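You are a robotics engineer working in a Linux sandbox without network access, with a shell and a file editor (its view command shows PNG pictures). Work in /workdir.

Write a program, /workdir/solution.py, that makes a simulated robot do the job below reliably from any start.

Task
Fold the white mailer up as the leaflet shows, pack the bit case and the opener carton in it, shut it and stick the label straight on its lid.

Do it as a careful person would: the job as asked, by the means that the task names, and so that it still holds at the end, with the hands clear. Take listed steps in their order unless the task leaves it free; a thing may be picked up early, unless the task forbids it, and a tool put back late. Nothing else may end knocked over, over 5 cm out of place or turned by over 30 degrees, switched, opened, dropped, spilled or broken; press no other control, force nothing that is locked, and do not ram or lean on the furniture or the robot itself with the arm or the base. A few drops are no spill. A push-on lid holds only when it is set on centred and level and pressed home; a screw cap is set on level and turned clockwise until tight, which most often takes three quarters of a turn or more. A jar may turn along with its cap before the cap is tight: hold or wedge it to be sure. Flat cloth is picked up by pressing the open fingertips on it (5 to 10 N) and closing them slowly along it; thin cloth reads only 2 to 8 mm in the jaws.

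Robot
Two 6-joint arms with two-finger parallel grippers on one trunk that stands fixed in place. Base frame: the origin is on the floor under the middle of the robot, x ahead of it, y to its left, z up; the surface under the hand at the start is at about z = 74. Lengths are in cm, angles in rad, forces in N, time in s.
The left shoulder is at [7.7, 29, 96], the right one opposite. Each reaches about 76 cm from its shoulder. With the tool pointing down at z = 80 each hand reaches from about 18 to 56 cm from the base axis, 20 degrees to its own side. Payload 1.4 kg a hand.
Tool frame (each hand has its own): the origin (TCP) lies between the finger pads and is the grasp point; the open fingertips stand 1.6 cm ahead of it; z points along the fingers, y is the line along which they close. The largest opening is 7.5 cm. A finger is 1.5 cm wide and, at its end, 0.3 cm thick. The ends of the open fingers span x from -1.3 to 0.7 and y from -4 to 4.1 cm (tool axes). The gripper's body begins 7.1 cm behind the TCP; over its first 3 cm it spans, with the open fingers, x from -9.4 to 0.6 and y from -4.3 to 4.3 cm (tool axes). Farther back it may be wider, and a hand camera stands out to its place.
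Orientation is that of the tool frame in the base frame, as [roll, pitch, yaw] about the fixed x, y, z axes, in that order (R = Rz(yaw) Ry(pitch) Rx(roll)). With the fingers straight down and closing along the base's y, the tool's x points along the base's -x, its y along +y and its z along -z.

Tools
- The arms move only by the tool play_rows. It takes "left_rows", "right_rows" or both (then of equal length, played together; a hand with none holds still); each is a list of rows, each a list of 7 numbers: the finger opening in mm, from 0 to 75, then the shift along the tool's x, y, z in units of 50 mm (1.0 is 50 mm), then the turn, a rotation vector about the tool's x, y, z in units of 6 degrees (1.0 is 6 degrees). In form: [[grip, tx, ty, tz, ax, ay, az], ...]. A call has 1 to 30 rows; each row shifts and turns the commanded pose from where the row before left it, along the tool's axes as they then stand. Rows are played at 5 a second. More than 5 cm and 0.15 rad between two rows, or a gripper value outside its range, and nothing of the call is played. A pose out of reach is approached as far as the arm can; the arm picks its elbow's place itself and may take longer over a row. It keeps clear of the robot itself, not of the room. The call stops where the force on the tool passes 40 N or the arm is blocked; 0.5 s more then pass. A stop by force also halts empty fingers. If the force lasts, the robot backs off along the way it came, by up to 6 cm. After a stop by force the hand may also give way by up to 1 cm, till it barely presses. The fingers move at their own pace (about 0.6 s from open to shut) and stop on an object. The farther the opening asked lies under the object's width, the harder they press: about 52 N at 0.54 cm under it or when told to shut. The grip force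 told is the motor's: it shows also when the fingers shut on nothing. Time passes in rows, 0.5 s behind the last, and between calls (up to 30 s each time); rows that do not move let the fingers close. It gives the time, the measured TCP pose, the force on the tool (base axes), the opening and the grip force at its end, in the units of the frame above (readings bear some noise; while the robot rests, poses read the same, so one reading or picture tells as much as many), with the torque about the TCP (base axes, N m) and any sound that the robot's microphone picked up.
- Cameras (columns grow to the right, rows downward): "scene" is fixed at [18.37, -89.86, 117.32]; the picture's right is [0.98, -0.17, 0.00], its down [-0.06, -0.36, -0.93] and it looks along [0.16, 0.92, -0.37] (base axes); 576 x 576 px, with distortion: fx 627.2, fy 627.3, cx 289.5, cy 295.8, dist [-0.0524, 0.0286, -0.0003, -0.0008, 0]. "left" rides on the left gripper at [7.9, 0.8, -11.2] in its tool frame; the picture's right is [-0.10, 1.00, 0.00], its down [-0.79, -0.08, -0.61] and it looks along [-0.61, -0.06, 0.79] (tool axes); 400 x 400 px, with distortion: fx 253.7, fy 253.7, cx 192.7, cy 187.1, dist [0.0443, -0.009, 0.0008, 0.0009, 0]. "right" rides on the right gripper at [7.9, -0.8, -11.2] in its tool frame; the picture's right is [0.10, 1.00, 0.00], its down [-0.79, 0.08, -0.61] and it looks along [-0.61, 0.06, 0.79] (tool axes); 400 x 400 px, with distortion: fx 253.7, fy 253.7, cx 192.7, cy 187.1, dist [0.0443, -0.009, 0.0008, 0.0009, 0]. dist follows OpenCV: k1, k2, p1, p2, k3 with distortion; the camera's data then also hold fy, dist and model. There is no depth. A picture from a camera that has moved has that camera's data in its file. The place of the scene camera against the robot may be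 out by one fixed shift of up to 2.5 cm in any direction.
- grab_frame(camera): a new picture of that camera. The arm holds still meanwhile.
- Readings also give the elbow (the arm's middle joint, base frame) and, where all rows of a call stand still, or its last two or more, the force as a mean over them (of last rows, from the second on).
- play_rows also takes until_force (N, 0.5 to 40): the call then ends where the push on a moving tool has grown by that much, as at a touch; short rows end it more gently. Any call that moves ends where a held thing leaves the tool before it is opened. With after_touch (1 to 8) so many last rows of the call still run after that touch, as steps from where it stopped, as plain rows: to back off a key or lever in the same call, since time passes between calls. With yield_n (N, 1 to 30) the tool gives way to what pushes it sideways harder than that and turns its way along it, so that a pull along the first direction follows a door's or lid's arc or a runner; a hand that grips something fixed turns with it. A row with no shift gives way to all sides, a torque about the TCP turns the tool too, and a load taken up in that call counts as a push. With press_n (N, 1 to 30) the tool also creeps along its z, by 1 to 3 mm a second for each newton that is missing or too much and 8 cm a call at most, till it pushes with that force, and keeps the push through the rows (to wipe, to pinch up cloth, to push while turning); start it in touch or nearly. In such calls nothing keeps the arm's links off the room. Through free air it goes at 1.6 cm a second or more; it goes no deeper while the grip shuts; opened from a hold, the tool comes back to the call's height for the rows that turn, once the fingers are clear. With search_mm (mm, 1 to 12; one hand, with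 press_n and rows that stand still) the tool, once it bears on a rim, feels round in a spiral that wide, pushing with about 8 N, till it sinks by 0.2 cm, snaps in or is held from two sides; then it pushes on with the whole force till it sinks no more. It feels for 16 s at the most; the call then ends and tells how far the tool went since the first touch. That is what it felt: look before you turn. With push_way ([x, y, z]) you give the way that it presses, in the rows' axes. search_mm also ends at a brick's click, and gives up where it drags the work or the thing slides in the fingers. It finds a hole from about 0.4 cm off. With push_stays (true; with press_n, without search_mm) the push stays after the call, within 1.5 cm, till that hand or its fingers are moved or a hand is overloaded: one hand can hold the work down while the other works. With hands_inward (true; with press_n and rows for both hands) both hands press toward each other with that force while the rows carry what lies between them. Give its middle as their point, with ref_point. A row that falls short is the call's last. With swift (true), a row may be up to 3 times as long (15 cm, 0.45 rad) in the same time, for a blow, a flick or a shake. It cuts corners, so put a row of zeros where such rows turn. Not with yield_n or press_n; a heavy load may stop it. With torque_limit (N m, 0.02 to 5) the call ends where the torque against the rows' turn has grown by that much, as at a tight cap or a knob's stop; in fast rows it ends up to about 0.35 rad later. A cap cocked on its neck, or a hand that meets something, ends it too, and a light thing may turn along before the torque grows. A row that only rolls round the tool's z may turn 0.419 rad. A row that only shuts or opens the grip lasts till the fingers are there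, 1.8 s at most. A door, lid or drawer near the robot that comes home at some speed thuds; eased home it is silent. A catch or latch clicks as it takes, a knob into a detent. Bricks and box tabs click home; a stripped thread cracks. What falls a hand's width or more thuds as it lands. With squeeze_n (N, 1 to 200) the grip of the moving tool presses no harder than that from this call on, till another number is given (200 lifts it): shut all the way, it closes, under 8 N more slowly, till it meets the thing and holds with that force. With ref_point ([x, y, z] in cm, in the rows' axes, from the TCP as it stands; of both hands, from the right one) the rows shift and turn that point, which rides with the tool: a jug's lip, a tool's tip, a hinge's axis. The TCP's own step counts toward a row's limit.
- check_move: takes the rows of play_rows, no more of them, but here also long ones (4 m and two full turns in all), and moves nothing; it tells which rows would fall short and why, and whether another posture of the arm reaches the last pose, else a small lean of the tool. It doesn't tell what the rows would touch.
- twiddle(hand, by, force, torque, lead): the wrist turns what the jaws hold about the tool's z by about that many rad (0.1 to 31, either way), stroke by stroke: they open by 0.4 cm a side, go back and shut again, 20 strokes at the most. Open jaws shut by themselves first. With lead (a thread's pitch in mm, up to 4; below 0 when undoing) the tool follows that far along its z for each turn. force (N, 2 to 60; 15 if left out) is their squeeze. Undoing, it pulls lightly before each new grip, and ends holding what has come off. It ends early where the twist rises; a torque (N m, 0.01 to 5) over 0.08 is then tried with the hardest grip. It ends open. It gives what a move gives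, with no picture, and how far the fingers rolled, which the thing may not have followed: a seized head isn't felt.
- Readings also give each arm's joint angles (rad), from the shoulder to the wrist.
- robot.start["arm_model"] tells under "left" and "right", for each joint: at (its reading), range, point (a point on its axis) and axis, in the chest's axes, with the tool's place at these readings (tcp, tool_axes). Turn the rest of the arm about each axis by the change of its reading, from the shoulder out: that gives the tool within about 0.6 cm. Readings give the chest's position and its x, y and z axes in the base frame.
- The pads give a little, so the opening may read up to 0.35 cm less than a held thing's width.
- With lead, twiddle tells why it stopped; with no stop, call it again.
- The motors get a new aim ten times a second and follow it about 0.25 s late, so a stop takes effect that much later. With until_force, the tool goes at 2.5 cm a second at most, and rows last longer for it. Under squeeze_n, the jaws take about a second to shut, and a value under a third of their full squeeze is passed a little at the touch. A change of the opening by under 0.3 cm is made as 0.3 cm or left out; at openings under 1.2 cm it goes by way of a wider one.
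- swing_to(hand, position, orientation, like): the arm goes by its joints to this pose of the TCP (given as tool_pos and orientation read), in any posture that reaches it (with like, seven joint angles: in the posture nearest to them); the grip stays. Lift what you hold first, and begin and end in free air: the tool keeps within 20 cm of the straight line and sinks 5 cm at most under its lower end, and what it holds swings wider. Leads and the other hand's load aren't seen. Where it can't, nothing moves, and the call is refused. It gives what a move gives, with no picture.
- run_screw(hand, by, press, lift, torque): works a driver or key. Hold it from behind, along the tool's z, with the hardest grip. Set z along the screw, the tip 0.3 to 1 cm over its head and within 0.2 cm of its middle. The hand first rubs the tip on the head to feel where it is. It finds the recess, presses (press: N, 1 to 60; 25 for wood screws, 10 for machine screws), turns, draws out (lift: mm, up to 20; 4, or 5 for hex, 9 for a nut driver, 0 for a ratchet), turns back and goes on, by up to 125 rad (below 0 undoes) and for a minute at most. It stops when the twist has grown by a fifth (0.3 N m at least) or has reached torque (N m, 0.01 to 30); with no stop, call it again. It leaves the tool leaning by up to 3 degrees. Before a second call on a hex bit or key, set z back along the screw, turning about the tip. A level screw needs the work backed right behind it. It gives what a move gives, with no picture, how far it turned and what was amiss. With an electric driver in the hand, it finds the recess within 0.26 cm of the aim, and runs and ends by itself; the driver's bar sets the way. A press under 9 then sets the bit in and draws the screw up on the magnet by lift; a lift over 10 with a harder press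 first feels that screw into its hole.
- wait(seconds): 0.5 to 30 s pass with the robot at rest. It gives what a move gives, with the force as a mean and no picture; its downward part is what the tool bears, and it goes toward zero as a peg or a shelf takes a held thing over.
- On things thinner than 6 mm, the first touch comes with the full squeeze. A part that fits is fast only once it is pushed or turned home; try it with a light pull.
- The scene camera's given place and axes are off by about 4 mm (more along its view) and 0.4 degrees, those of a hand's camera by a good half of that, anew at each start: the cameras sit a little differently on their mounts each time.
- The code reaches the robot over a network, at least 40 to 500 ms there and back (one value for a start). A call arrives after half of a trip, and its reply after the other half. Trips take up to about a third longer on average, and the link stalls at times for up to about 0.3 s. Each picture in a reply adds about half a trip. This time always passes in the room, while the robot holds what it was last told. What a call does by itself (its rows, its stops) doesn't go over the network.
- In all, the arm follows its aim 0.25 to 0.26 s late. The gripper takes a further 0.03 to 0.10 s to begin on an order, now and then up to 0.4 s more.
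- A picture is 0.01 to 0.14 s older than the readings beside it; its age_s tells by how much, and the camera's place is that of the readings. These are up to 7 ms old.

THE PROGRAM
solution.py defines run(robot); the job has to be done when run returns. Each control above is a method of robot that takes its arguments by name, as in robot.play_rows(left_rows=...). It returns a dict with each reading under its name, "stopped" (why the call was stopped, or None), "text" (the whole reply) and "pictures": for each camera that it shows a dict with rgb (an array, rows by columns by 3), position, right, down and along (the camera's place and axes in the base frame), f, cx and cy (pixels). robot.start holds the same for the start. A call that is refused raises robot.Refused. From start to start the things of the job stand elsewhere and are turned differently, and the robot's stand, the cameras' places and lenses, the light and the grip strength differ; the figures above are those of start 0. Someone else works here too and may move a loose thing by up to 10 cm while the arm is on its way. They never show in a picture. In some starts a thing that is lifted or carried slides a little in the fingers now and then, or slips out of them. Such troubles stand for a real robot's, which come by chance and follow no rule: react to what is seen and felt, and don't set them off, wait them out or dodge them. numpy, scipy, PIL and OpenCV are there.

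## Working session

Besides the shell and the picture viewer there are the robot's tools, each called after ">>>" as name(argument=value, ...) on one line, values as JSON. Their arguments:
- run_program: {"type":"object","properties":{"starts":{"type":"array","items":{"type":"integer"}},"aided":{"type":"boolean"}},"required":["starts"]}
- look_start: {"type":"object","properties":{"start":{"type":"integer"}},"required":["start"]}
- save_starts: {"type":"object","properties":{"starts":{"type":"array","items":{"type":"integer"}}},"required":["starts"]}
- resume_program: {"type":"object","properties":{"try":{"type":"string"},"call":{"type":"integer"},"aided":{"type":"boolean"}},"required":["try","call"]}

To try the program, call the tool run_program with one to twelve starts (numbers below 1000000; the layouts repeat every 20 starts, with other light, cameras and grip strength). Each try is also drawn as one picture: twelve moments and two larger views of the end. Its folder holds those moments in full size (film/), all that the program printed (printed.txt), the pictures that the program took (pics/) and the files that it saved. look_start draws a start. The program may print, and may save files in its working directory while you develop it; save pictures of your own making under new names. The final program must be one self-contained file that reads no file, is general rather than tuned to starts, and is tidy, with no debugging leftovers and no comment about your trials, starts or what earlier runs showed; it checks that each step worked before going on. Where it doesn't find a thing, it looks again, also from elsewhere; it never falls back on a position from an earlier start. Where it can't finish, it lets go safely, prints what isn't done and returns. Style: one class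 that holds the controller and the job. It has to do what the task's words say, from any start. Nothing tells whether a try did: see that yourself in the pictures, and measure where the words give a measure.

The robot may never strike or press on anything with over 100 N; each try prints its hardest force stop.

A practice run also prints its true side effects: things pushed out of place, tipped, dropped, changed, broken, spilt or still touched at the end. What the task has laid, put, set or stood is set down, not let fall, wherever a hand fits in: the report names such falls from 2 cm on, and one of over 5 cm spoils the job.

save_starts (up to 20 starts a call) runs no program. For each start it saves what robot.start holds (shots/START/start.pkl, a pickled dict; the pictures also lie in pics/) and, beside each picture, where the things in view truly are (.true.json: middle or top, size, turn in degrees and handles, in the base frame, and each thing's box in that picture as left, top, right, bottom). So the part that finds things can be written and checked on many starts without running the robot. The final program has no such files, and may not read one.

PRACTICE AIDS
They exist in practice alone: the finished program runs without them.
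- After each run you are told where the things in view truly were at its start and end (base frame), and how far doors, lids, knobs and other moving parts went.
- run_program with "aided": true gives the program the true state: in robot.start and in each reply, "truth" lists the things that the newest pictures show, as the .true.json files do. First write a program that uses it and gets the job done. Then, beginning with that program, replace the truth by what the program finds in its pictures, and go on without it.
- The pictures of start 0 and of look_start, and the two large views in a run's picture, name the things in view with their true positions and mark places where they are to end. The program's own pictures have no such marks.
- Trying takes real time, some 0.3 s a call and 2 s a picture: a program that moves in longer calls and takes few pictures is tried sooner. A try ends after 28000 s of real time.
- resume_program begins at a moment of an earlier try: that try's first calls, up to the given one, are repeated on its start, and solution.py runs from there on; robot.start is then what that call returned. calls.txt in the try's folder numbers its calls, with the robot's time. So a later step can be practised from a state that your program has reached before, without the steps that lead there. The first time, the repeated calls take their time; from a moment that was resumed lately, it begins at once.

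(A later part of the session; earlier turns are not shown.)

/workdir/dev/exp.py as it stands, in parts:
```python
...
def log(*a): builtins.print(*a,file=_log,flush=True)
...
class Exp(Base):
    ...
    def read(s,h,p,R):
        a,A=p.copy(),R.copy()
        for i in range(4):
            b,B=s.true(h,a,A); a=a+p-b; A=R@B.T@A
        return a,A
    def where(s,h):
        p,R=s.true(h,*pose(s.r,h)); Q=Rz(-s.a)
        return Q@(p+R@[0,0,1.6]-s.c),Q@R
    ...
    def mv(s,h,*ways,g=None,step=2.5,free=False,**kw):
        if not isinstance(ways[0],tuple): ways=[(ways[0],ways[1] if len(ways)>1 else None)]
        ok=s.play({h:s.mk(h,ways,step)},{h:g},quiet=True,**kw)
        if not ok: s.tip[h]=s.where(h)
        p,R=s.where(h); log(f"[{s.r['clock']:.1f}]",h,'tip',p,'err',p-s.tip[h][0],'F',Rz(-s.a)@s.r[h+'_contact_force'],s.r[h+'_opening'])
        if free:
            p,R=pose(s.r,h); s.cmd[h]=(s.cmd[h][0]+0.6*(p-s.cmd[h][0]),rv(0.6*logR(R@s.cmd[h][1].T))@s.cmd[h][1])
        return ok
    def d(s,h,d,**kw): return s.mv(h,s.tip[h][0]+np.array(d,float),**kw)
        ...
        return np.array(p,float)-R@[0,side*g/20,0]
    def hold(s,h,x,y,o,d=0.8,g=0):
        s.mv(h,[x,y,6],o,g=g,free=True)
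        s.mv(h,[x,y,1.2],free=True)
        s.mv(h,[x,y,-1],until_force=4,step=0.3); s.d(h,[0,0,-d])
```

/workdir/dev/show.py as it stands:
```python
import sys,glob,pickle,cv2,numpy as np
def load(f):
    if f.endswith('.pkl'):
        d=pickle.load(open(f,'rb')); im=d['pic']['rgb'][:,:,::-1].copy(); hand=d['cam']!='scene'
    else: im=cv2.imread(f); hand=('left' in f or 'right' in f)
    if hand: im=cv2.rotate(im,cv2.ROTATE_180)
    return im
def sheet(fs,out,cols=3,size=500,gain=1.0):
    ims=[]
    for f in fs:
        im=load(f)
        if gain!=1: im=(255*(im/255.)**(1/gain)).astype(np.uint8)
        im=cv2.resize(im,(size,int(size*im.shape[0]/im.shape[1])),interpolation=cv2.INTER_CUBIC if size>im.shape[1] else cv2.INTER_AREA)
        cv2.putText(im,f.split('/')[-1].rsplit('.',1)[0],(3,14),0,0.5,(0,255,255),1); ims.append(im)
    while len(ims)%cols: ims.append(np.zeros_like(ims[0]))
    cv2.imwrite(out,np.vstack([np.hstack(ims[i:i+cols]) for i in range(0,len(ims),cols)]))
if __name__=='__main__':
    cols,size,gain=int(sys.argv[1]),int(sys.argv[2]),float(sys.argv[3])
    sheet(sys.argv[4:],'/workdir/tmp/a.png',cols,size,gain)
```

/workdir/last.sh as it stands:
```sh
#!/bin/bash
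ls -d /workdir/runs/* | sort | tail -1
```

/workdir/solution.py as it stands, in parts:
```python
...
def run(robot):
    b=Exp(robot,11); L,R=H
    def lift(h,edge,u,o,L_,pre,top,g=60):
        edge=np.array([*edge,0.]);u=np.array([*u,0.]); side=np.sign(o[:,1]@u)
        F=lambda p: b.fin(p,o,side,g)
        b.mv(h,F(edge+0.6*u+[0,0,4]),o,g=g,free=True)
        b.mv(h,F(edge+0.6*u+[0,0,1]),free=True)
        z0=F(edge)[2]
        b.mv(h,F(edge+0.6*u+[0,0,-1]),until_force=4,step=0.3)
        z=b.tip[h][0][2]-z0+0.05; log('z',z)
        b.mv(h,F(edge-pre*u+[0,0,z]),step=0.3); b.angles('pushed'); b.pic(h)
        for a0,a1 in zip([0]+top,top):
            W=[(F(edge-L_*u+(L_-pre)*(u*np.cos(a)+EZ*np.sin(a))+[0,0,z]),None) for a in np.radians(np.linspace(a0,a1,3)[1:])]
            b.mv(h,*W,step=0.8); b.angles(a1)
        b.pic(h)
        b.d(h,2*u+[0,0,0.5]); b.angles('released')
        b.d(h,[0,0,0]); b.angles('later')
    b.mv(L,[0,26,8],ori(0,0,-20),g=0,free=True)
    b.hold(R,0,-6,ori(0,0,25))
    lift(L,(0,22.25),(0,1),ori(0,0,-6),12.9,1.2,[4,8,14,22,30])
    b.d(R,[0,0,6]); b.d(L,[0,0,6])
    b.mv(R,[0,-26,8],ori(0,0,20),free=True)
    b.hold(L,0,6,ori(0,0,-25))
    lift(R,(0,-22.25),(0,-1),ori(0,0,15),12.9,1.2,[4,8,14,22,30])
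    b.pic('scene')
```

View /workdir/tmp/a.png

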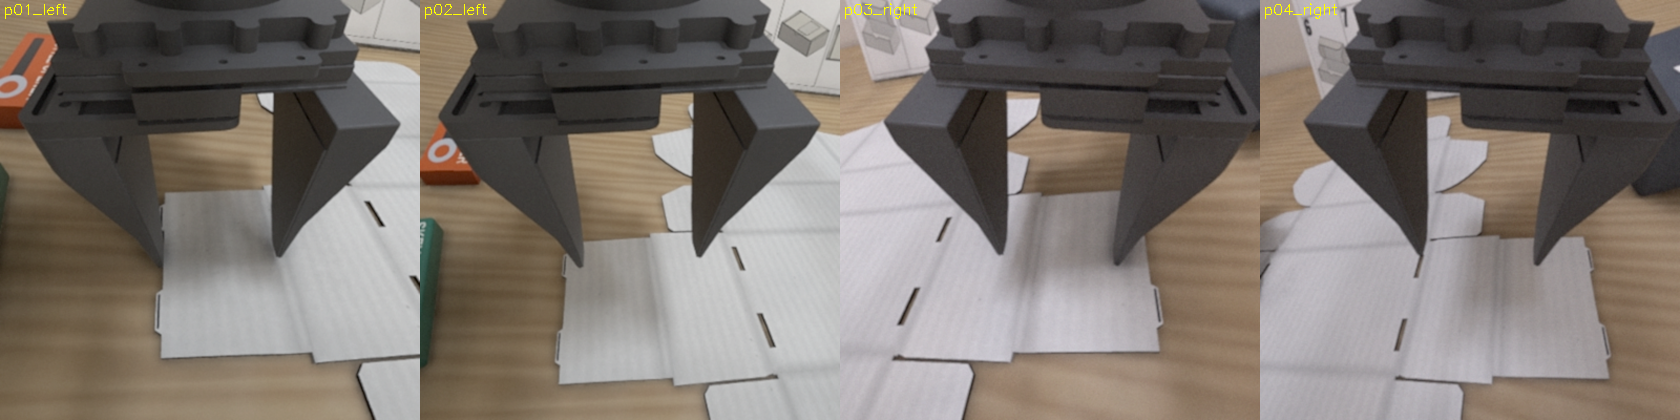

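```bash
cd /workdir; python3 - <<'EOF'
s=open('dev/exp.py').read()
s=s[:s.index("    def hold(")]+'''    def hold(s,h,x,y,o,d=0.8,g=0):
        s.mv(h,[x,y,6],o,g=g,free=True)
        s.mv(h,[x,y,1.4],free=True)
        z0=max(abs(o[2,0])*0.6+abs(o[2,1])*(0.2+g/20),0)
        s.mv(h,[x,y,0.26+z0-d],step=0.4)
    def reframe(s):
        m=s.truth['white mailer']; s.c=np.array([*m['centre'][:2],74.])
        if abs(m['yaw']+90-s.a)>0.7: s.a=m['yaw']+90
        s.tip={h:s.where(h) for h in H}
'''
open('dev/exp.py','w').write(s)
s=open('solution.py').read()
s=s.replace("""        b.mv(h,F(edge+0.6*u+[0,0,-1]),until_force=4,step=0.3)
        z=b.tip[h][0][2]-z0+0.05; log('z',z)
""","""        b.mv(h,F(edge+0.6*u+[0,0,-0.4]),step=0.4)
        z=b.where(h)[0][2]-z0+0.05; log('z',z)
        b.mv(h,F(edge+0.6*u+[0,0,z]))
""").replace("b.d(L,[0,0,6])\n","b.d(L,[0,0,6]); b.reframe()\n")
open('solution.py','w').write(s)
EOF
```

```text
(no output)
```

>>> run_program(starts=[11], aided=true)

```text
start 11: the program ran to its end; ended at 51 s after 39 calls; force stops 0; side effects: swap box is still touched; picture: runs/009_start11/film.png
truly, at the start (base frame, cm): white mailer middle [37.8, 2.7, 74.1], turned -87.0 degrees; bit case middle [37.4, 34.9, 74.9], turned -164.0 degrees; white mailer inside top [38.2, 2.7, 74.3], turned -87.0 degrees; opener carton middle [54.1, 35.6, 74.9], turned -175.0 degrees; label middle [50.2, -30.5, 81.5], turned -74.0 degrees; white mailer left inner wall middle [36.9, 22.1, 74.1], turned to 0.0 degrees (shut 90.0, open 0.0); white mailer left wall top middle [37.0, 18.6, 74.1], turned to 0.0 degrees (shut 90.0, open 0.0); white mailer left outer wall middle [37.2, 15.1, 74.1], turned to -0.0 degrees (shut 90.0, open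 0.0); white mailer left front ear middle [28.8, 13.6, 74.1], turned to -0.0 degrees (shut 90.0, open 0.0); white mailer left back ear middle [45.6, 14.4, 74.1], turned to 0.0 degrees (shut 90.0, open 0.0); white mailer left lid wing middle [54.2, 14.0, 74.1], turned to 0.0 degrees (shut 90.0, open 0.0); white mailer front wall middle [29.3, 2.3, 74.1], turned to 0.0 degrees (shut 90.0, open 0.0); white mailer back wall middle [46.3, 3.1, 74.1], turned to -0.0 degrees (shut 90.0, open 0.0); label feeder middle [54.3, -29.3, 77.7], turned -74.0 degrees; white mailer right inner wall middle [38.7, -16.7, 74.1], turned to 0.0 degrees (shut 90.0, open 0.0); white mailer lid middle [54.7, 3.5, 74.1], turned to -0.0 degrees (shut 90.0, open 0.0)
truly, at the end (base frame, cm): white mailer middle [37.8, 2.5, 74.1], turned -87.0 degrees; bit case middle [37.4, 34.9, 74.9], turned -164.0 degrees; white mailer inside top [38.2, 2.5, 74.3], turned -87.0 degrees; opener carton middle [54.1, 35.6, 74.9], turned -175.0 degrees; label middle [50.2, -30.5, 81.5], turned -74.0 degrees; white mailer left outer wall middle [37.2, 15.0, 74.2], turned to 0.5 degrees (shut 90.0, open 0.0); white mailer right inner wall middle [38.7, -16.9, 74.2], turned to -0.0 degrees (shut 90.0, open 0.0); white mailer right wall top middle [38.5, -13.5, 74.2], turned to -0.2 degrees (shut 90.0, open 0.0); white mailer left wall top middle [37.0, 18.5, 74.2], turned to -0.5 degrees (shut 90.0, open 0.0); white mailer left front ear middle [28.8, 13.5, 74.2], turned to 0.0 degrees (shut 90.0, open 0.0); white mailer left back ear middle [45.6, 14.3, 74.2], turned to 0.0 degrees (shut 90.0, open 0.0); white mailer right outer wall middle [38.4, -10.0, 74.2], turned to 0.4 degrees (shut 90.0, open 0.0); white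 mailer front wall middle [29.3, 2.1, 74.2], turned to 0.0 degrees (shut 90.0, open 0.0); white mailer back wall middle [46.3, 2.9, 74.1], turned to -0.0 degrees (shut 90.0, open 0.0); white mailer left inner wall middle [36.9, 21.9, 74.2], turned to -0.5 degrees (shut 90.0, open 0.0); white mailer right back ear middle [46.7, -8.5, 74.2], turned to 0.1 degrees (shut 90.0, open 0.0)
truly, parts that move: white mailer left inner wall turns from 90 (shut) to 0 (open) degrees: 0 at the start, -0.5 to 8.5 on the way, -0.5 at the end; white mailer left wall top turns from 90 (shut) to 0 (open) degrees: 0 at the start, -0.5 to 9.1 on the way, -0.5 at the end; white mailer left outer wall turns from 90 (shut) to 0 (open) degrees: -0 at the start, -0 to 10.3 on the way, 0.5 at the end; white mailer left front ear turns from 90 (shut) to 0 (open) degrees: -0 at the start, -0 to -0 on the way, 0 at the end; white mailer left back ear turns from 90 (shut) to 0 (open) degrees: 0 at the start, 0 to 0 on the way, 0 at the end; white mailer left lid wing turns from 90 (shut) to 0 (open) degrees: 0 at the start, 0 to 0 on the way, 0 at the end; white mailer front wall turns from 90 (shut) to 0 (open) degrees: 0 at the start, 0 to 0 on the way, 0 at the end; white mailer back wall turns from 90 (shut) to 0 (open) degrees: -0 at the start, -0 to -0 on the way, -0 at the end
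```

```bash
cd /workdir; D=$(./last.sh); cut -c1-200 $D/log.txt; python3 dev/show.py 4 420 1.3 $D/p0[1-4]*.pkl
```

```text
[1.9] left tip [ 0.05 26.03  8.29] err [0.05 0.03 0.29] F [-2.94 -0.76  0.8 ] 0.0
[6.1] right tip [-0.01 -5.97  6.01] err [-0.01  0.03  0.01] F [-5.21 -2.15  0.6 ] 0.0
[7.2] right tip [ 0.03 -6.09  1.73] err [ 0.03 -0.09  0.33] F [-0.08  0.5   1.9 ] 0.0
[9.0] right tip [-0.16 -5.91 -0.07] err [-0.16  0.09  0.38] F [-3.13 -4.65 10.3 ] 0.0
[10.3] left tip [ 0.   19.7   4.26] err [ 0.   -0.17 -0.06] F [-2.25  1.01  0.3 ] 6.03
[11.4] left tip [ 0.08 19.86  1.34] err [ 0.08 -0.    0.03] F [-2.88  0.44  2.  ] 6.03
[13.0] left tip [-0.19 19.9   0.13] err [-0.19  0.04  0.22] F [-3.15  1.06  6.7 ] 6.03
z -0.13445309200426958
[13.9] left tip [-0.18 19.87  0.18] err [-0.18  0.01 -0.  ] F [0.21 0.29 1.3 ] 6.03
[15.8] left tip [-0.27 18.97  0.08] err [-0.27  0.9  -0.09] F [-1.83  3.59  1.6 ] 6.05
    pushed {} box [0.  0.  0.1] 0 0
[17.3] left tip [-0.24 18.98  0.67] err [-0.24  0.95 -0.33] F [-0.27  2.72 -1.9 ] 6.05
    4 {'Lwall top': 0.6, 'Louter': 2.0} box [0.  0.  0.1] 0 0
[18.5] left tip [-0.24 18.92  1.48] err [-0.24  0.97 -0.33] F [ 0.01  2.2  -2.6 ] 6.05
    8 {'Linner': 2.0, 'Lwall top': 2.3, 'Louter': 3.9} box [0.  0.  0.1] 0 0
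[19.6] left tip [-0.27 18.65  2.68] err [-0.27  0.93 -0.33] F [ 0.24  2.79 -1.8 ] 6.05
    14 {'Linner': 5.2, 'Lwall top': 5.6, 'Louter': 6.2} box [0.  0.  0.1] 0 0
[21.1] left tip [-0.29 18.14  4.3 ] err [-0.29  0.92 -0.26] F [ 2.21  2.19 -3.  ] 6.05
    22 {'Linner': 8.5, 'Lwall top': 9.1, 'Louter': 10.3} box [0.  0.  0.1] 0 0
[22.7] left tip [-0.05 16.74  5.77] err [-0.05  0.24 -0.26] F [ 0.99 -0.15 -2.4 ] 6.03
    30 {'Linner': -0.5, 'Lwall top': -0.5, 'Louter': 0.6} box [0.  0.  0.1] 0 0
[23.9] left tip [ 0.2  18.68  6.3 ] err [ 0.2   0.19 -0.23] F [ 3.66 -0.98 -1.  ] 6.03
    released {'Linner': -0.5, 'Lwall top': -0.5, 'Louter': 0.6} box [0.  0.  0.1] 0 0
[24.8] left tip [ 0.19 18.69  6.31] err [ 0.19  0.2  -0.22] F [ 2.61  0.07 -0.8 ] 6.03
    later {'Linner': -0.5, 'Lwall top': -0.5, 'Louter': 0.6} box [0.  0.  0.1] 0 0
[26.2] right tip [-0.22 -5.84  5.06] err [-0.22  0.16 -0.49] F [ 0.46 -0.82 -2.8 ] 0.0
[27.5] left tip [-0.12 18.6  12.35] err [-0.12  0.1  -0.18] F [ 0.21  0.29 -1.  ] 6.03
[30.0] right tip [ -0.03 -25.8    7.74] err [-0.03  0.2  -0.26] F [ 2.87 -0.74 -1.7 ] 0.0
[32.0] left tip [0.06 5.98 5.99] err [ 0.06 -0.02 -0.01] F [0.23 0.69 1.5 ] 0.0
[33.1] left tip [0.17 6.11 1.27] err [ 0.17  0.11 -0.13] F [-0.23  1.51  1.3 ] 0.0
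[34.9] left tip [-0.22  5.93 -0.02] err [-0.22 -0.07  0.44] F [-3.45  5.27 12.1 ] 0.0
[36.2] right tip [ -0.23 -19.96   4.8 ] err [-0.23 -0.01  0.03] F [-2.68  0.53  1.1 ] 5.93
[37.3] right tip [  0.19 -20.11   1.63] err [ 0.19 -0.15 -0.14] F [-0.28  0.51  1.9 ] 5.93
[38.9] right tip [  0.03 -20.06   0.57] err [ 0.03 -0.11  0.19] F [ 3.7  -0.08  8.8 ] 5.91
z -0.15953485734025458
[39.8] right tip [  0.07 -20.07   0.63] err [ 0.07 -0.12  0.01] F [2.41 0.18 4.4 ] 5.93
[41.8] right tip [ -0.   -19.39   0.41] err [-0.   -1.23 -0.21] F [-2.07 -5.51  5.7 ] 5.98
    pushed {'Linner': -0.5, 'Lwall top': -0.5, 'Louter': 0.5} box [-0.01 -0.2   0.1 ] 0 0
[43.2] right tip [  0.02 -19.21   0.86] err [ 0.02 -1.08 -0.57] F [ 0.53 -3.43 -2.5 ] 5.98
    4 {'Linner': -0.5, 'Lwall top': -0.5, 'Louter': 0.5, 'Router': 1.3} box [-0.01 -0.2   0.1 ] 0 0
[44.4] right tip [  0.01 -19.14   1.72] err [ 0.01 -1.1  -0.52] F [-0.12 -4.4  -3.3 ] 5.98
    8 {'Linner': -0.5, 'Lwall top': -0.5, 'Louter': 0.5, 'Rinner': 2.0, 'Router': 3.0, 'Rwall top': 2.2} box [-0.01 -0.2   0.1 ] 0 0
[45.5] right tip [ -0.03 -18.94   2.93] err [-0.03 -1.13 -0.51] F [ 0.67 -4.64 -1.3 ] 5.98
    14 {'Linner': -0.5, 'Lwall top': -0.5, 'Louter': 0.5, 'Rinner': 5.4, 'Router': 5.1, 'Rwall top': 5.8} box [-0.01 -0.2   0.1 ] 0 0
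[47.0] right tip [ -0.13 -17.8    4.65] err [-0.13 -0.5  -0.35] F [ 0.9   0.06 -2.5 ] 5.93
    22 {'Linner': -0.5, 'Lwall top': -0.5, 'Louter': 0.5} box [-0.01 -0.2   0.1 ] 0 0
[48.6] right tip [ -0.02 -16.82   6.06] err [-0.02 -0.23 -0.4 ] F [ 1.35 -0.97 -1.7 ] 5.93
    30 {'Linner': -0.5, 'Lwall top': -0.5, 'Louter': 0.5} box [-0.01 -0.2   0.1 ] 0 0
[49.8] right tip [  0.01 -18.58   6.76] err [ 0.01  0.01 -0.21] F [ 4.14  0.7  -0.4 ] 5.93
    released {'Linner': -0.5, 'Lwall top': -0.5, 'Louter': 0.5} box [-0.01 -0.2   0.1 ] 0 0
[50.8] right tip [ -0.   -18.59   6.75] err [-0.   -0.   -0.22] F [ 3.04  0.65 -1.4 ] 5.93
    later {'Linner': -0.5, 'Lwall top': -0.5, 'Louter': 0.5} box [-0.01 -0.2   0.1 ] 0 0
```

View /workdir/tmp/a.png

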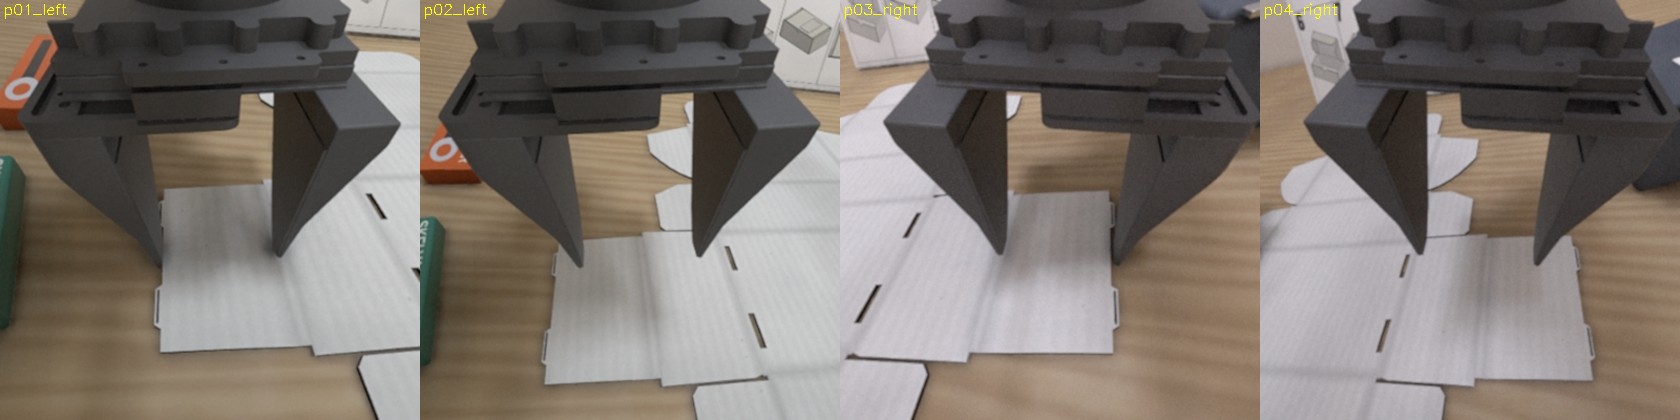

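```bash
cd /workdir; ls; ls dev; cat dev/kin.py dev/base.py dev/exp.py; cat solution.py
```

```text
dev
last.sh
pics
runs
shots
solution.py
start0
tmp
__pycache__
base.py
cal1.py
cal2.py
cal3.py
cal4.py
cal5.py
cal6.py
exp.py
flat.py
geo.py
kin.py
show.py
tmpl.py
vis.py
import numpy as np
from scipy.spatial.transform import Rotation as Rot
def rv(v): return Rot.from_rotvec(v).as_matrix()
def logR(R): return Rot.from_matrix(R).as_rotvec()
def Rx(d): return rv([np.radians(d),0,0])
def Ry(d): return rv([0,np.radians(d),0])
def Rz(d): return rv([0,0,np.radians(d)])
DOWN=np.diag([-1.,1,-1])
IDX=[0,1,3,4,5,6]
def axrot(a,t):
    K=np.array([[0,-a[2],a[1]],[a[2],0,-a[0]],[-a[1],a[0],0]])
    return np.eye(3)+np.sin(t)*K+(1-np.cos(t))*K@K
class Arm:
    def __init__(s,m,chest=(0,0,96.)):
        s.at=np.array(m['at'])[IDX]; s.rng=np.array(m['range'])[IDX]
        s.pt=np.array(m['point'])[IDX]+chest; s.ax=np.array(m['axis'])[IDX]
        s.ax/=np.linalg.norm(s.ax,axis=1)[:,None]
        s.tcp=np.array(m['tcp'])+chest
        u,_,v=np.linalg.svd(np.array(m['tool_axes']).T); s.R=u@v
    def fk(s,q,full=False):
        R=np.eye(3); t=np.zeros(3); P=[];A=[]
        for i in range(6):
            P.append(R@s.pt[i]+t); A.append(R@s.ax[i])
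            Q=axrot(s.ax[i],q[i]-s.at[i])
            t=t+R@(s.pt[i]-Q@s.pt[i]); R=R@Q
        p=R@s.tcp+t
        if full: return p,R@s.R,np.array(P),np.array(A)
        return p,R@s.R
    def jac(s,q):
        p,R,P,A=s.fk(q,True)
        return p,R,np.vstack([np.cross(A,p-P).T,A.T])
    def ik(s,p,R,q0=None,it=60):
        q=np.array(s.at if q0 is None else q0,float)
        W=np.array([1,1,1,20,20,20.])
        for i in range(it):
            pp,RR,J=s.jac(q)
            e=np.r_[p-pp,logR(R@RR.T)]*W
            if np.linalg.norm(e)<1e-3: break
            J=J*W[:,None]
            d=np.linalg.solve(J.T@J+0.5*np.eye(6),J.T@e)
            d*=min(1,0.4/np.abs(d).max())
            q=q+d
        return q,np.linalg.norm(e),np.minimum(q-s.rng[:,0],s.rng[:,1]-q)
SG={'left':1,'right':-1}
LIM=np.array([[-2.583,3.019],[-1.536,2.059],[0.035,3.054],[-1.536,1.536],[0.035,3.107],[-2.059,2.059]])
EX,EY,EZ=np.eye(3)
def afk(h,q,full=False):
    s=SG[h]; B=np.array([6,30.*s,96]); R1=axrot(EZ,-s*q[0]); S=B+R1@[2.,0,0]
    R2=R1@axrot(EY,q[1]); E=S+R2@[0,0,26.4]
    R3=R2@axrot(EY,q[2]-np.pi/2); F=E+R3@[24.5,0,6.]
    R4=R3@axrot(EY,q[3]-np.pi/2); W=F+R4@[0,0,-7.4]
    R5=R4@axrot(EX,s*(q[4]-np.pi/2)); R=R5@axrot(EZ,s*q[5])@DOWN
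    p=W+R@[4.405,0,16.63]
    if full: return p,R,np.array([B,S,E,F,W,W]),np.array([-s*EZ,R1[:,1],R1[:,1],R1[:,1],s*R4[:,0],s*R5[:,2]])
    return p,R
def aik(h,p,R):
    s=SG[h]; W=p-R@[4.405,0,16.63]-[6,30.*s,96]; th=np.arctan2(W[1],W[0])
    M=axrot(EZ,-th)@R@DOWN
    psi=np.arctan2(M[0,2],M[2,2]); a5=np.arcsin(np.clip(-M[1,2],-1,1)); a6=np.arctan2(M[1,0],M[1,1])
    r=np.hypot(W[0],W[1])-2+7.4*np.sin(psi); z=W[2]+7.4*np.cos(psi)
    L2=np.hypot(24.5,6); d=np.hypot(r,z); c=(d*d-26.4**2-L2*L2)/(2*26.4*L2)
    b=np.arccos(np.clip(c,-1,1))
    q2=np.arctan2(r,z)-np.arctan2(L2*np.sin(b),26.4+L2*np.cos(b))
    q3=b-np.arctan2(24.5,6)+np.pi/2
    q=np.array([-s*th,q2,q3,psi-q2-q3+np.pi,s*a5+np.pi/2,s*a6])
    m=min(np.minimum(q-LIM[:,0],LIM[:,1]-q).min(),b-0.25 if c<1 else -0.25-(c-1))
    return q,m
import numpy as np, time, pickle, json, cv2
from kin import *
np.set_printoptions(suppress=True,precision=2,linewidth=200)
H=('left','right')
def pose(r,h):
    return np.array(r[h+'_tool_pos'],float), Rot.from_euler('xyz',r[h+'_orientation']).as_matrix()
def ori(yaw=0,pitch=0,roll=0):
    """fingers down; yaw about vertical, pitch>0 fingers point towards local +x, roll>0 towards local +y"""
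    return Rz(yaw)@Ry(-pitch)@Rx(roll)@DOWN
class Base:
    def __init__(s,robot):
        s.robot=robot; s.r=robot.start
        s.cmd={h:pose(s.r,h) for h in H}
        s.grip={h:75. for h in H}
        st=pickle.load(open('/workdir/shots/0/start.pkl','rb'))
        s.arm={h:Arm(st['arm_model'][h]) for h in H}
        s.truth={}; s.upd(s.r); s.n=0; s.log=[]
    def upd(s,r):
        for t in r.get('truth') or []: s.truth[t['name'].replace('white mailer ','')]=t
    def q(s,h): return np.array(s.r[h+'_joint angles'])[IDX]
    def seg(s,a,b,n):
        w=logR(a[1].T@b[1])
        return [(a[0]+(b[0]-a[0])*i/n,a[1]@rv(w*i/n)) for i in range(1,n+1)]
    def path(s,h,ways,step=2.5,turn=0.12):
        out=[];a=s.cmd[h]
        for b in ways:
            b=(np.array(b[0],float),a[1] if b[1] is None else b[1])
            n=int(max(1,np.ceil(np.linalg.norm(b[0]-a[0])/step-1e-6),np.ceil(np.linalg.norm(logR(a[1].T@b[1]))/turn-1e-6)))
            out+=s.seg(a,b,n); a=b
        return out
    def play(s,paths,grips={},quiet=False,**kw):
        n=max(len(p) for p in paths.values())
        paths={h:list(p)+[p[-1]]*(n-len(p)) for h,p in paths.items()}
        for h,g in grips.items():
            if g is not None: s.grip[h]=g
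        for k in range(0,n,30):
            args={}
            for h,p in paths.items():
                a=s.cmd[h];rows=[]
                for b in p[k:k+30]:
                    rows.append([float(s.grip[h]),*map(float,a[1].T@(b[0]-a[0])/5),*map(float,np.degrees(logR(a[1].T@b[1]))/6)]); a=b
                args[h+'_rows']=rows; s.cmd[h]=a
            s.r=s.robot.play_rows(**args,**kw); s.upd(s.r)
            odd=[l for l in s.r['text'].split('\n') if not l.startswith(('left_','right_','chest','clock')) and 'joints allow' not in l]
            odd=[l[:110] for l in odd if not l.startswith('stops so far') and 'changed by as much' not in l]
            s.log.append((dict(s.cmd),{k:v for k,v in s.r.items() if k not in('pictures','text')})); pickle.dump(s.log,open('calls.pkl','wb'))
            for h in paths:
                p,R=pose(s.r,h)
                if not quiet or odd: print(f"[{s.r['clock']:.1f}] {h} cmd",s.cmd[h][0],'err',p-s.cmd[h][0],'rot',np.degrees(logR(R@s.cmd[h][1].T)).round(1),'F',s.r[h+'_contact_force'],'open',s.r[h+'_opening'],odd or '')
            if s.r['stopped'] or any('out of reach' in l for l in odd):
                for h in paths: s.cmd[h]=pose(s.r,h)
                return False
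        return True
    def go(s,h,p,R=None,g=None,step=2.5,**kw):
        return s.play({h:s.path(h,[(p,R)],step)},{h:g},**kw)
    def rel(s,h,d,**kw): return s.go(h,s.cmd[h][0]+np.array(d,float),**kw)
    def pic(s,c,name=None):
        g=s.robot.grab_frame(camera=c); s.upd(g); P=g['pictures'][c]
        s.n+=1
        pickle.dump(dict(pic=P,cam=c,r={k:v for k,v in s.r.items() if k!='pictures'},truth=s.truth,cmd=s.cmd),open(f'p{s.n:02d}_{name or c}.pkl','wb'))
        return P
    def frame(s):
        m=s.truth['white mailer']; c=np.array(m['centre']); c[2]=74.
        a=m['yaw']+90
        a=(a+90)%180-90
        return c,a
    def angles(s):
        print('   angles',{n:t['now'] for n,t in s.truth.items() if 'now' in t and abs(t['now'])>0.4},s.truth['white mailer']['centre'],s.truth['white mailer']['yaw'],s.truth['white mailer']['tilt'])
from base import *
import builtins,base
_log=open('log.txt','w')
def log(*a): builtins.print(*a,file=_log,flush=True)
base.print=log
def grav(h,q):
    p,R,P,A=afk(h,q,True)
    ms=[(1.4,(P[1]+P[2])/2,1),(1.0,(P[2]+P[3])/2,2),(0.45,(P[3]+P[4])/2,3),(0.4,P[4]+R@[0,0,2],4),(0.6,P[4]+R@[0.5,0,9],5)]
    return np.array([sum(np.cross(c-P[j],[0,0,-9.81*m])@A[j] for m,c,k in ms if k>=j)/100 for j in range(6)])
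FR={0:([29.2,-3.4,74],8.6),3:([36.9,-8.0,74],-7.7),11:([37.8,2.7,74],2.8)}
class Exp(Base):
    """poses are fingertip poses in the box frame"""
    def __init__(s,robot,start=0):
        super().__init__(robot); M=pickle.load(open('/workdir/tmp/models.pkl','rb')); s.x={h:M[start,h] for h in H}
        s.c=np.array(FR[start][0],float); s.a=FR[start][1]
        s.tip={h:s.where(h) for h in H}
    def true(s,h,p,R):
        x=s.x[h]; q=aik(h,p,R)[0]; p,R=afk(h,q+x[:6]+x[12:18]*grav(h,q)); c=np.array([35,0,74.]); Q=rv(x[21:24])
        return Q@(p-c)+c+x[18:21],Q@R
    def read(s,h,p,R):
        a,A=p.copy(),R.copy()
        for i in range(4):
            b,B=s.true(h,a,A); a=a+p-b; A=R@B.T@A
        return a,A
    def where(s,h):
        p,R=s.true(h,*pose(s.r,h)); Q=Rz(-s.a)
        return Q@(p+R@[0,0,1.6]-s.c),Q@R
    def tocmd(s,h,p,R):
        R=Rz(s.a)@R; return s.read(h,s.c+Rz(s.a)@p-R@[0,0,1.6],R)
    def mk(s,h,ways,step):
        out=[];a=s.tip[h]
        for b in ways:
            b=(np.array(b[0],float),a[1] if b[1] is None else b[1])
            n=int(max(1,np.ceil(np.linalg.norm(b[0]-a[0])/step-1e-6),np.ceil(np.linalg.norm(logR(a[1].T@b[1]))/0.11-1e-6)))
            out+=s.seg(a,b,n); a=b
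        s.tip[h]=a; out=[s.tocmd(h,*w) for w in out]
        m=min(aik(h,*w)[1] for w in out)
        if m<0.02: log('!!! reach',h,m,np.degrees(aik(h,*min(out,key=lambda w:aik(h,*w)[1]))[0]))
        return out
    def mv(s,h,*ways,g=None,step=2.5,free=False,**kw):
        if not isinstance(ways[0],tuple): ways=[(ways[0],ways[1] if len(ways)>1 else None)]
        ok=s.play({h:s.mk(h,ways,step)},{h:g},quiet=True,**kw)
        if not ok: s.tip[h]=s.where(h)
        p,R=s.where(h); log(f"[{s.r['clock']:.1f}]",h,'tip',p,'err',p-s.tip[h][0],'F',Rz(-s.a)@s.r[h+'_contact_force'],s.r[h+'_opening'])
        if free:
            p,R=pose(s.r,h); s.cmd[h]=(s.cmd[h][0]+0.6*(p-s.cmd[h][0]),rv(0.6*logR(R@s.cmd[h][1].T))@s.cmd[h][1])
        return ok
    def d(s,h,d,**kw): return s.mv(h,s.tip[h][0]+np.array(d,float),**kw)
    def angles(s,tag=''):
        m=s.truth['white mailer']
        log('   ',tag,{n.replace('left ','L').replace('right ','R').replace(' wall',''):t['now'] for n,t in s.truth.items() if 'now' in t and abs(t['now'])>0.4},'box',Rz(-s.a)@(m['centre']-s.c),round(m['yaw']+90-s.a),m['tilt'])

    def fin(s,p,R,side,g):
        """tip-centre position that puts the inner edge of the finger on tool side +-y at p"""
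        return np.array(p,float)-R@[0,side*g/20,0]
    def hold(s,h,x,y,o,d=0.8,g=0):
        s.mv(h,[x,y,6],o,g=g,free=True)
        s.mv(h,[x,y,1.4],free=True)
        z0=max(abs(o[2,0])*0.6+abs(o[2,1])*(0.2+g/20),0)
        s.mv(h,[x,y,0.26+z0-d],step=0.4)
    def reframe(s):
        m=s.truth['white mailer']; s.c=np.array([*m['centre'][:2],74.])
        if abs(m['yaw']+90-s.a)>0.7: s.a=m['yaw']+90
        s.tip={h:s.where(h) for h in H}
import sys; sys.path.insert(0,'/workdir/dev')
from exp import *
def run(robot):
    b=Exp(robot,11); L,R=H
    def lift(h,edge,u,o,L_,pre,top,g=60):
        edge=np.array([*edge,0.]);u=np.array([*u,0.]); side=np.sign(o[:,1]@u)
        F=lambda p: b.fin(p,o,side,g)
        b.mv(h,F(edge+0.6*u+[0,0,4]),o,g=g,free=True)
        b.mv(h,F(edge+0.6*u+[0,0,1]),free=True)
        z0=F(edge)[2]
        b.mv(h,F(edge+0.6*u+[0,0,-0.4]),step=0.4)
        z=b.where(h)[0][2]-z0+0.05; log('z',z)
        b.mv(h,F(edge+0.6*u+[0,0,z]))
        b.mv(h,F(edge-pre*u+[0,0,z]),step=0.3); b.angles('pushed'); b.pic(h)
        for a0,a1 in zip([0]+top,top):
            W=[(F(edge-L_*u+(L_-pre)*(u*np.cos(a)+EZ*np.sin(a))+[0,0,z]),None) for a in np.radians(np.linspace(a0,a1,3)[1:])]
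            b.mv(h,*W,step=0.8); b.angles(a1)
        b.pic(h)
        b.d(h,2*u+[0,0,0.5]); b.angles('released')
        b.d(h,[0,0,0]); b.angles('later')
    b.mv(L,[0,26,8],ori(0,0,-20),g=0,free=True)
    b.hold(R,0,-6,ori(0,0,25))
    lift(L,(0,22.25),(0,1),ori(0,0,-6),12.9,1.2,[4,8,14,22,30])
    b.d(R,[0,0,6]); b.d(L,[0,0,6]); b.reframe()
    b.mv(R,[0,-26,8],ori(0,0,20),free=True)
    b.hold(L,0,6,ori(0,0,-25))
    lift(R,(0,-22.25),(0,-1),ori(0,0,15),12.9,1.2,[4,8,14,22,30])
    b.pic('scene')
```

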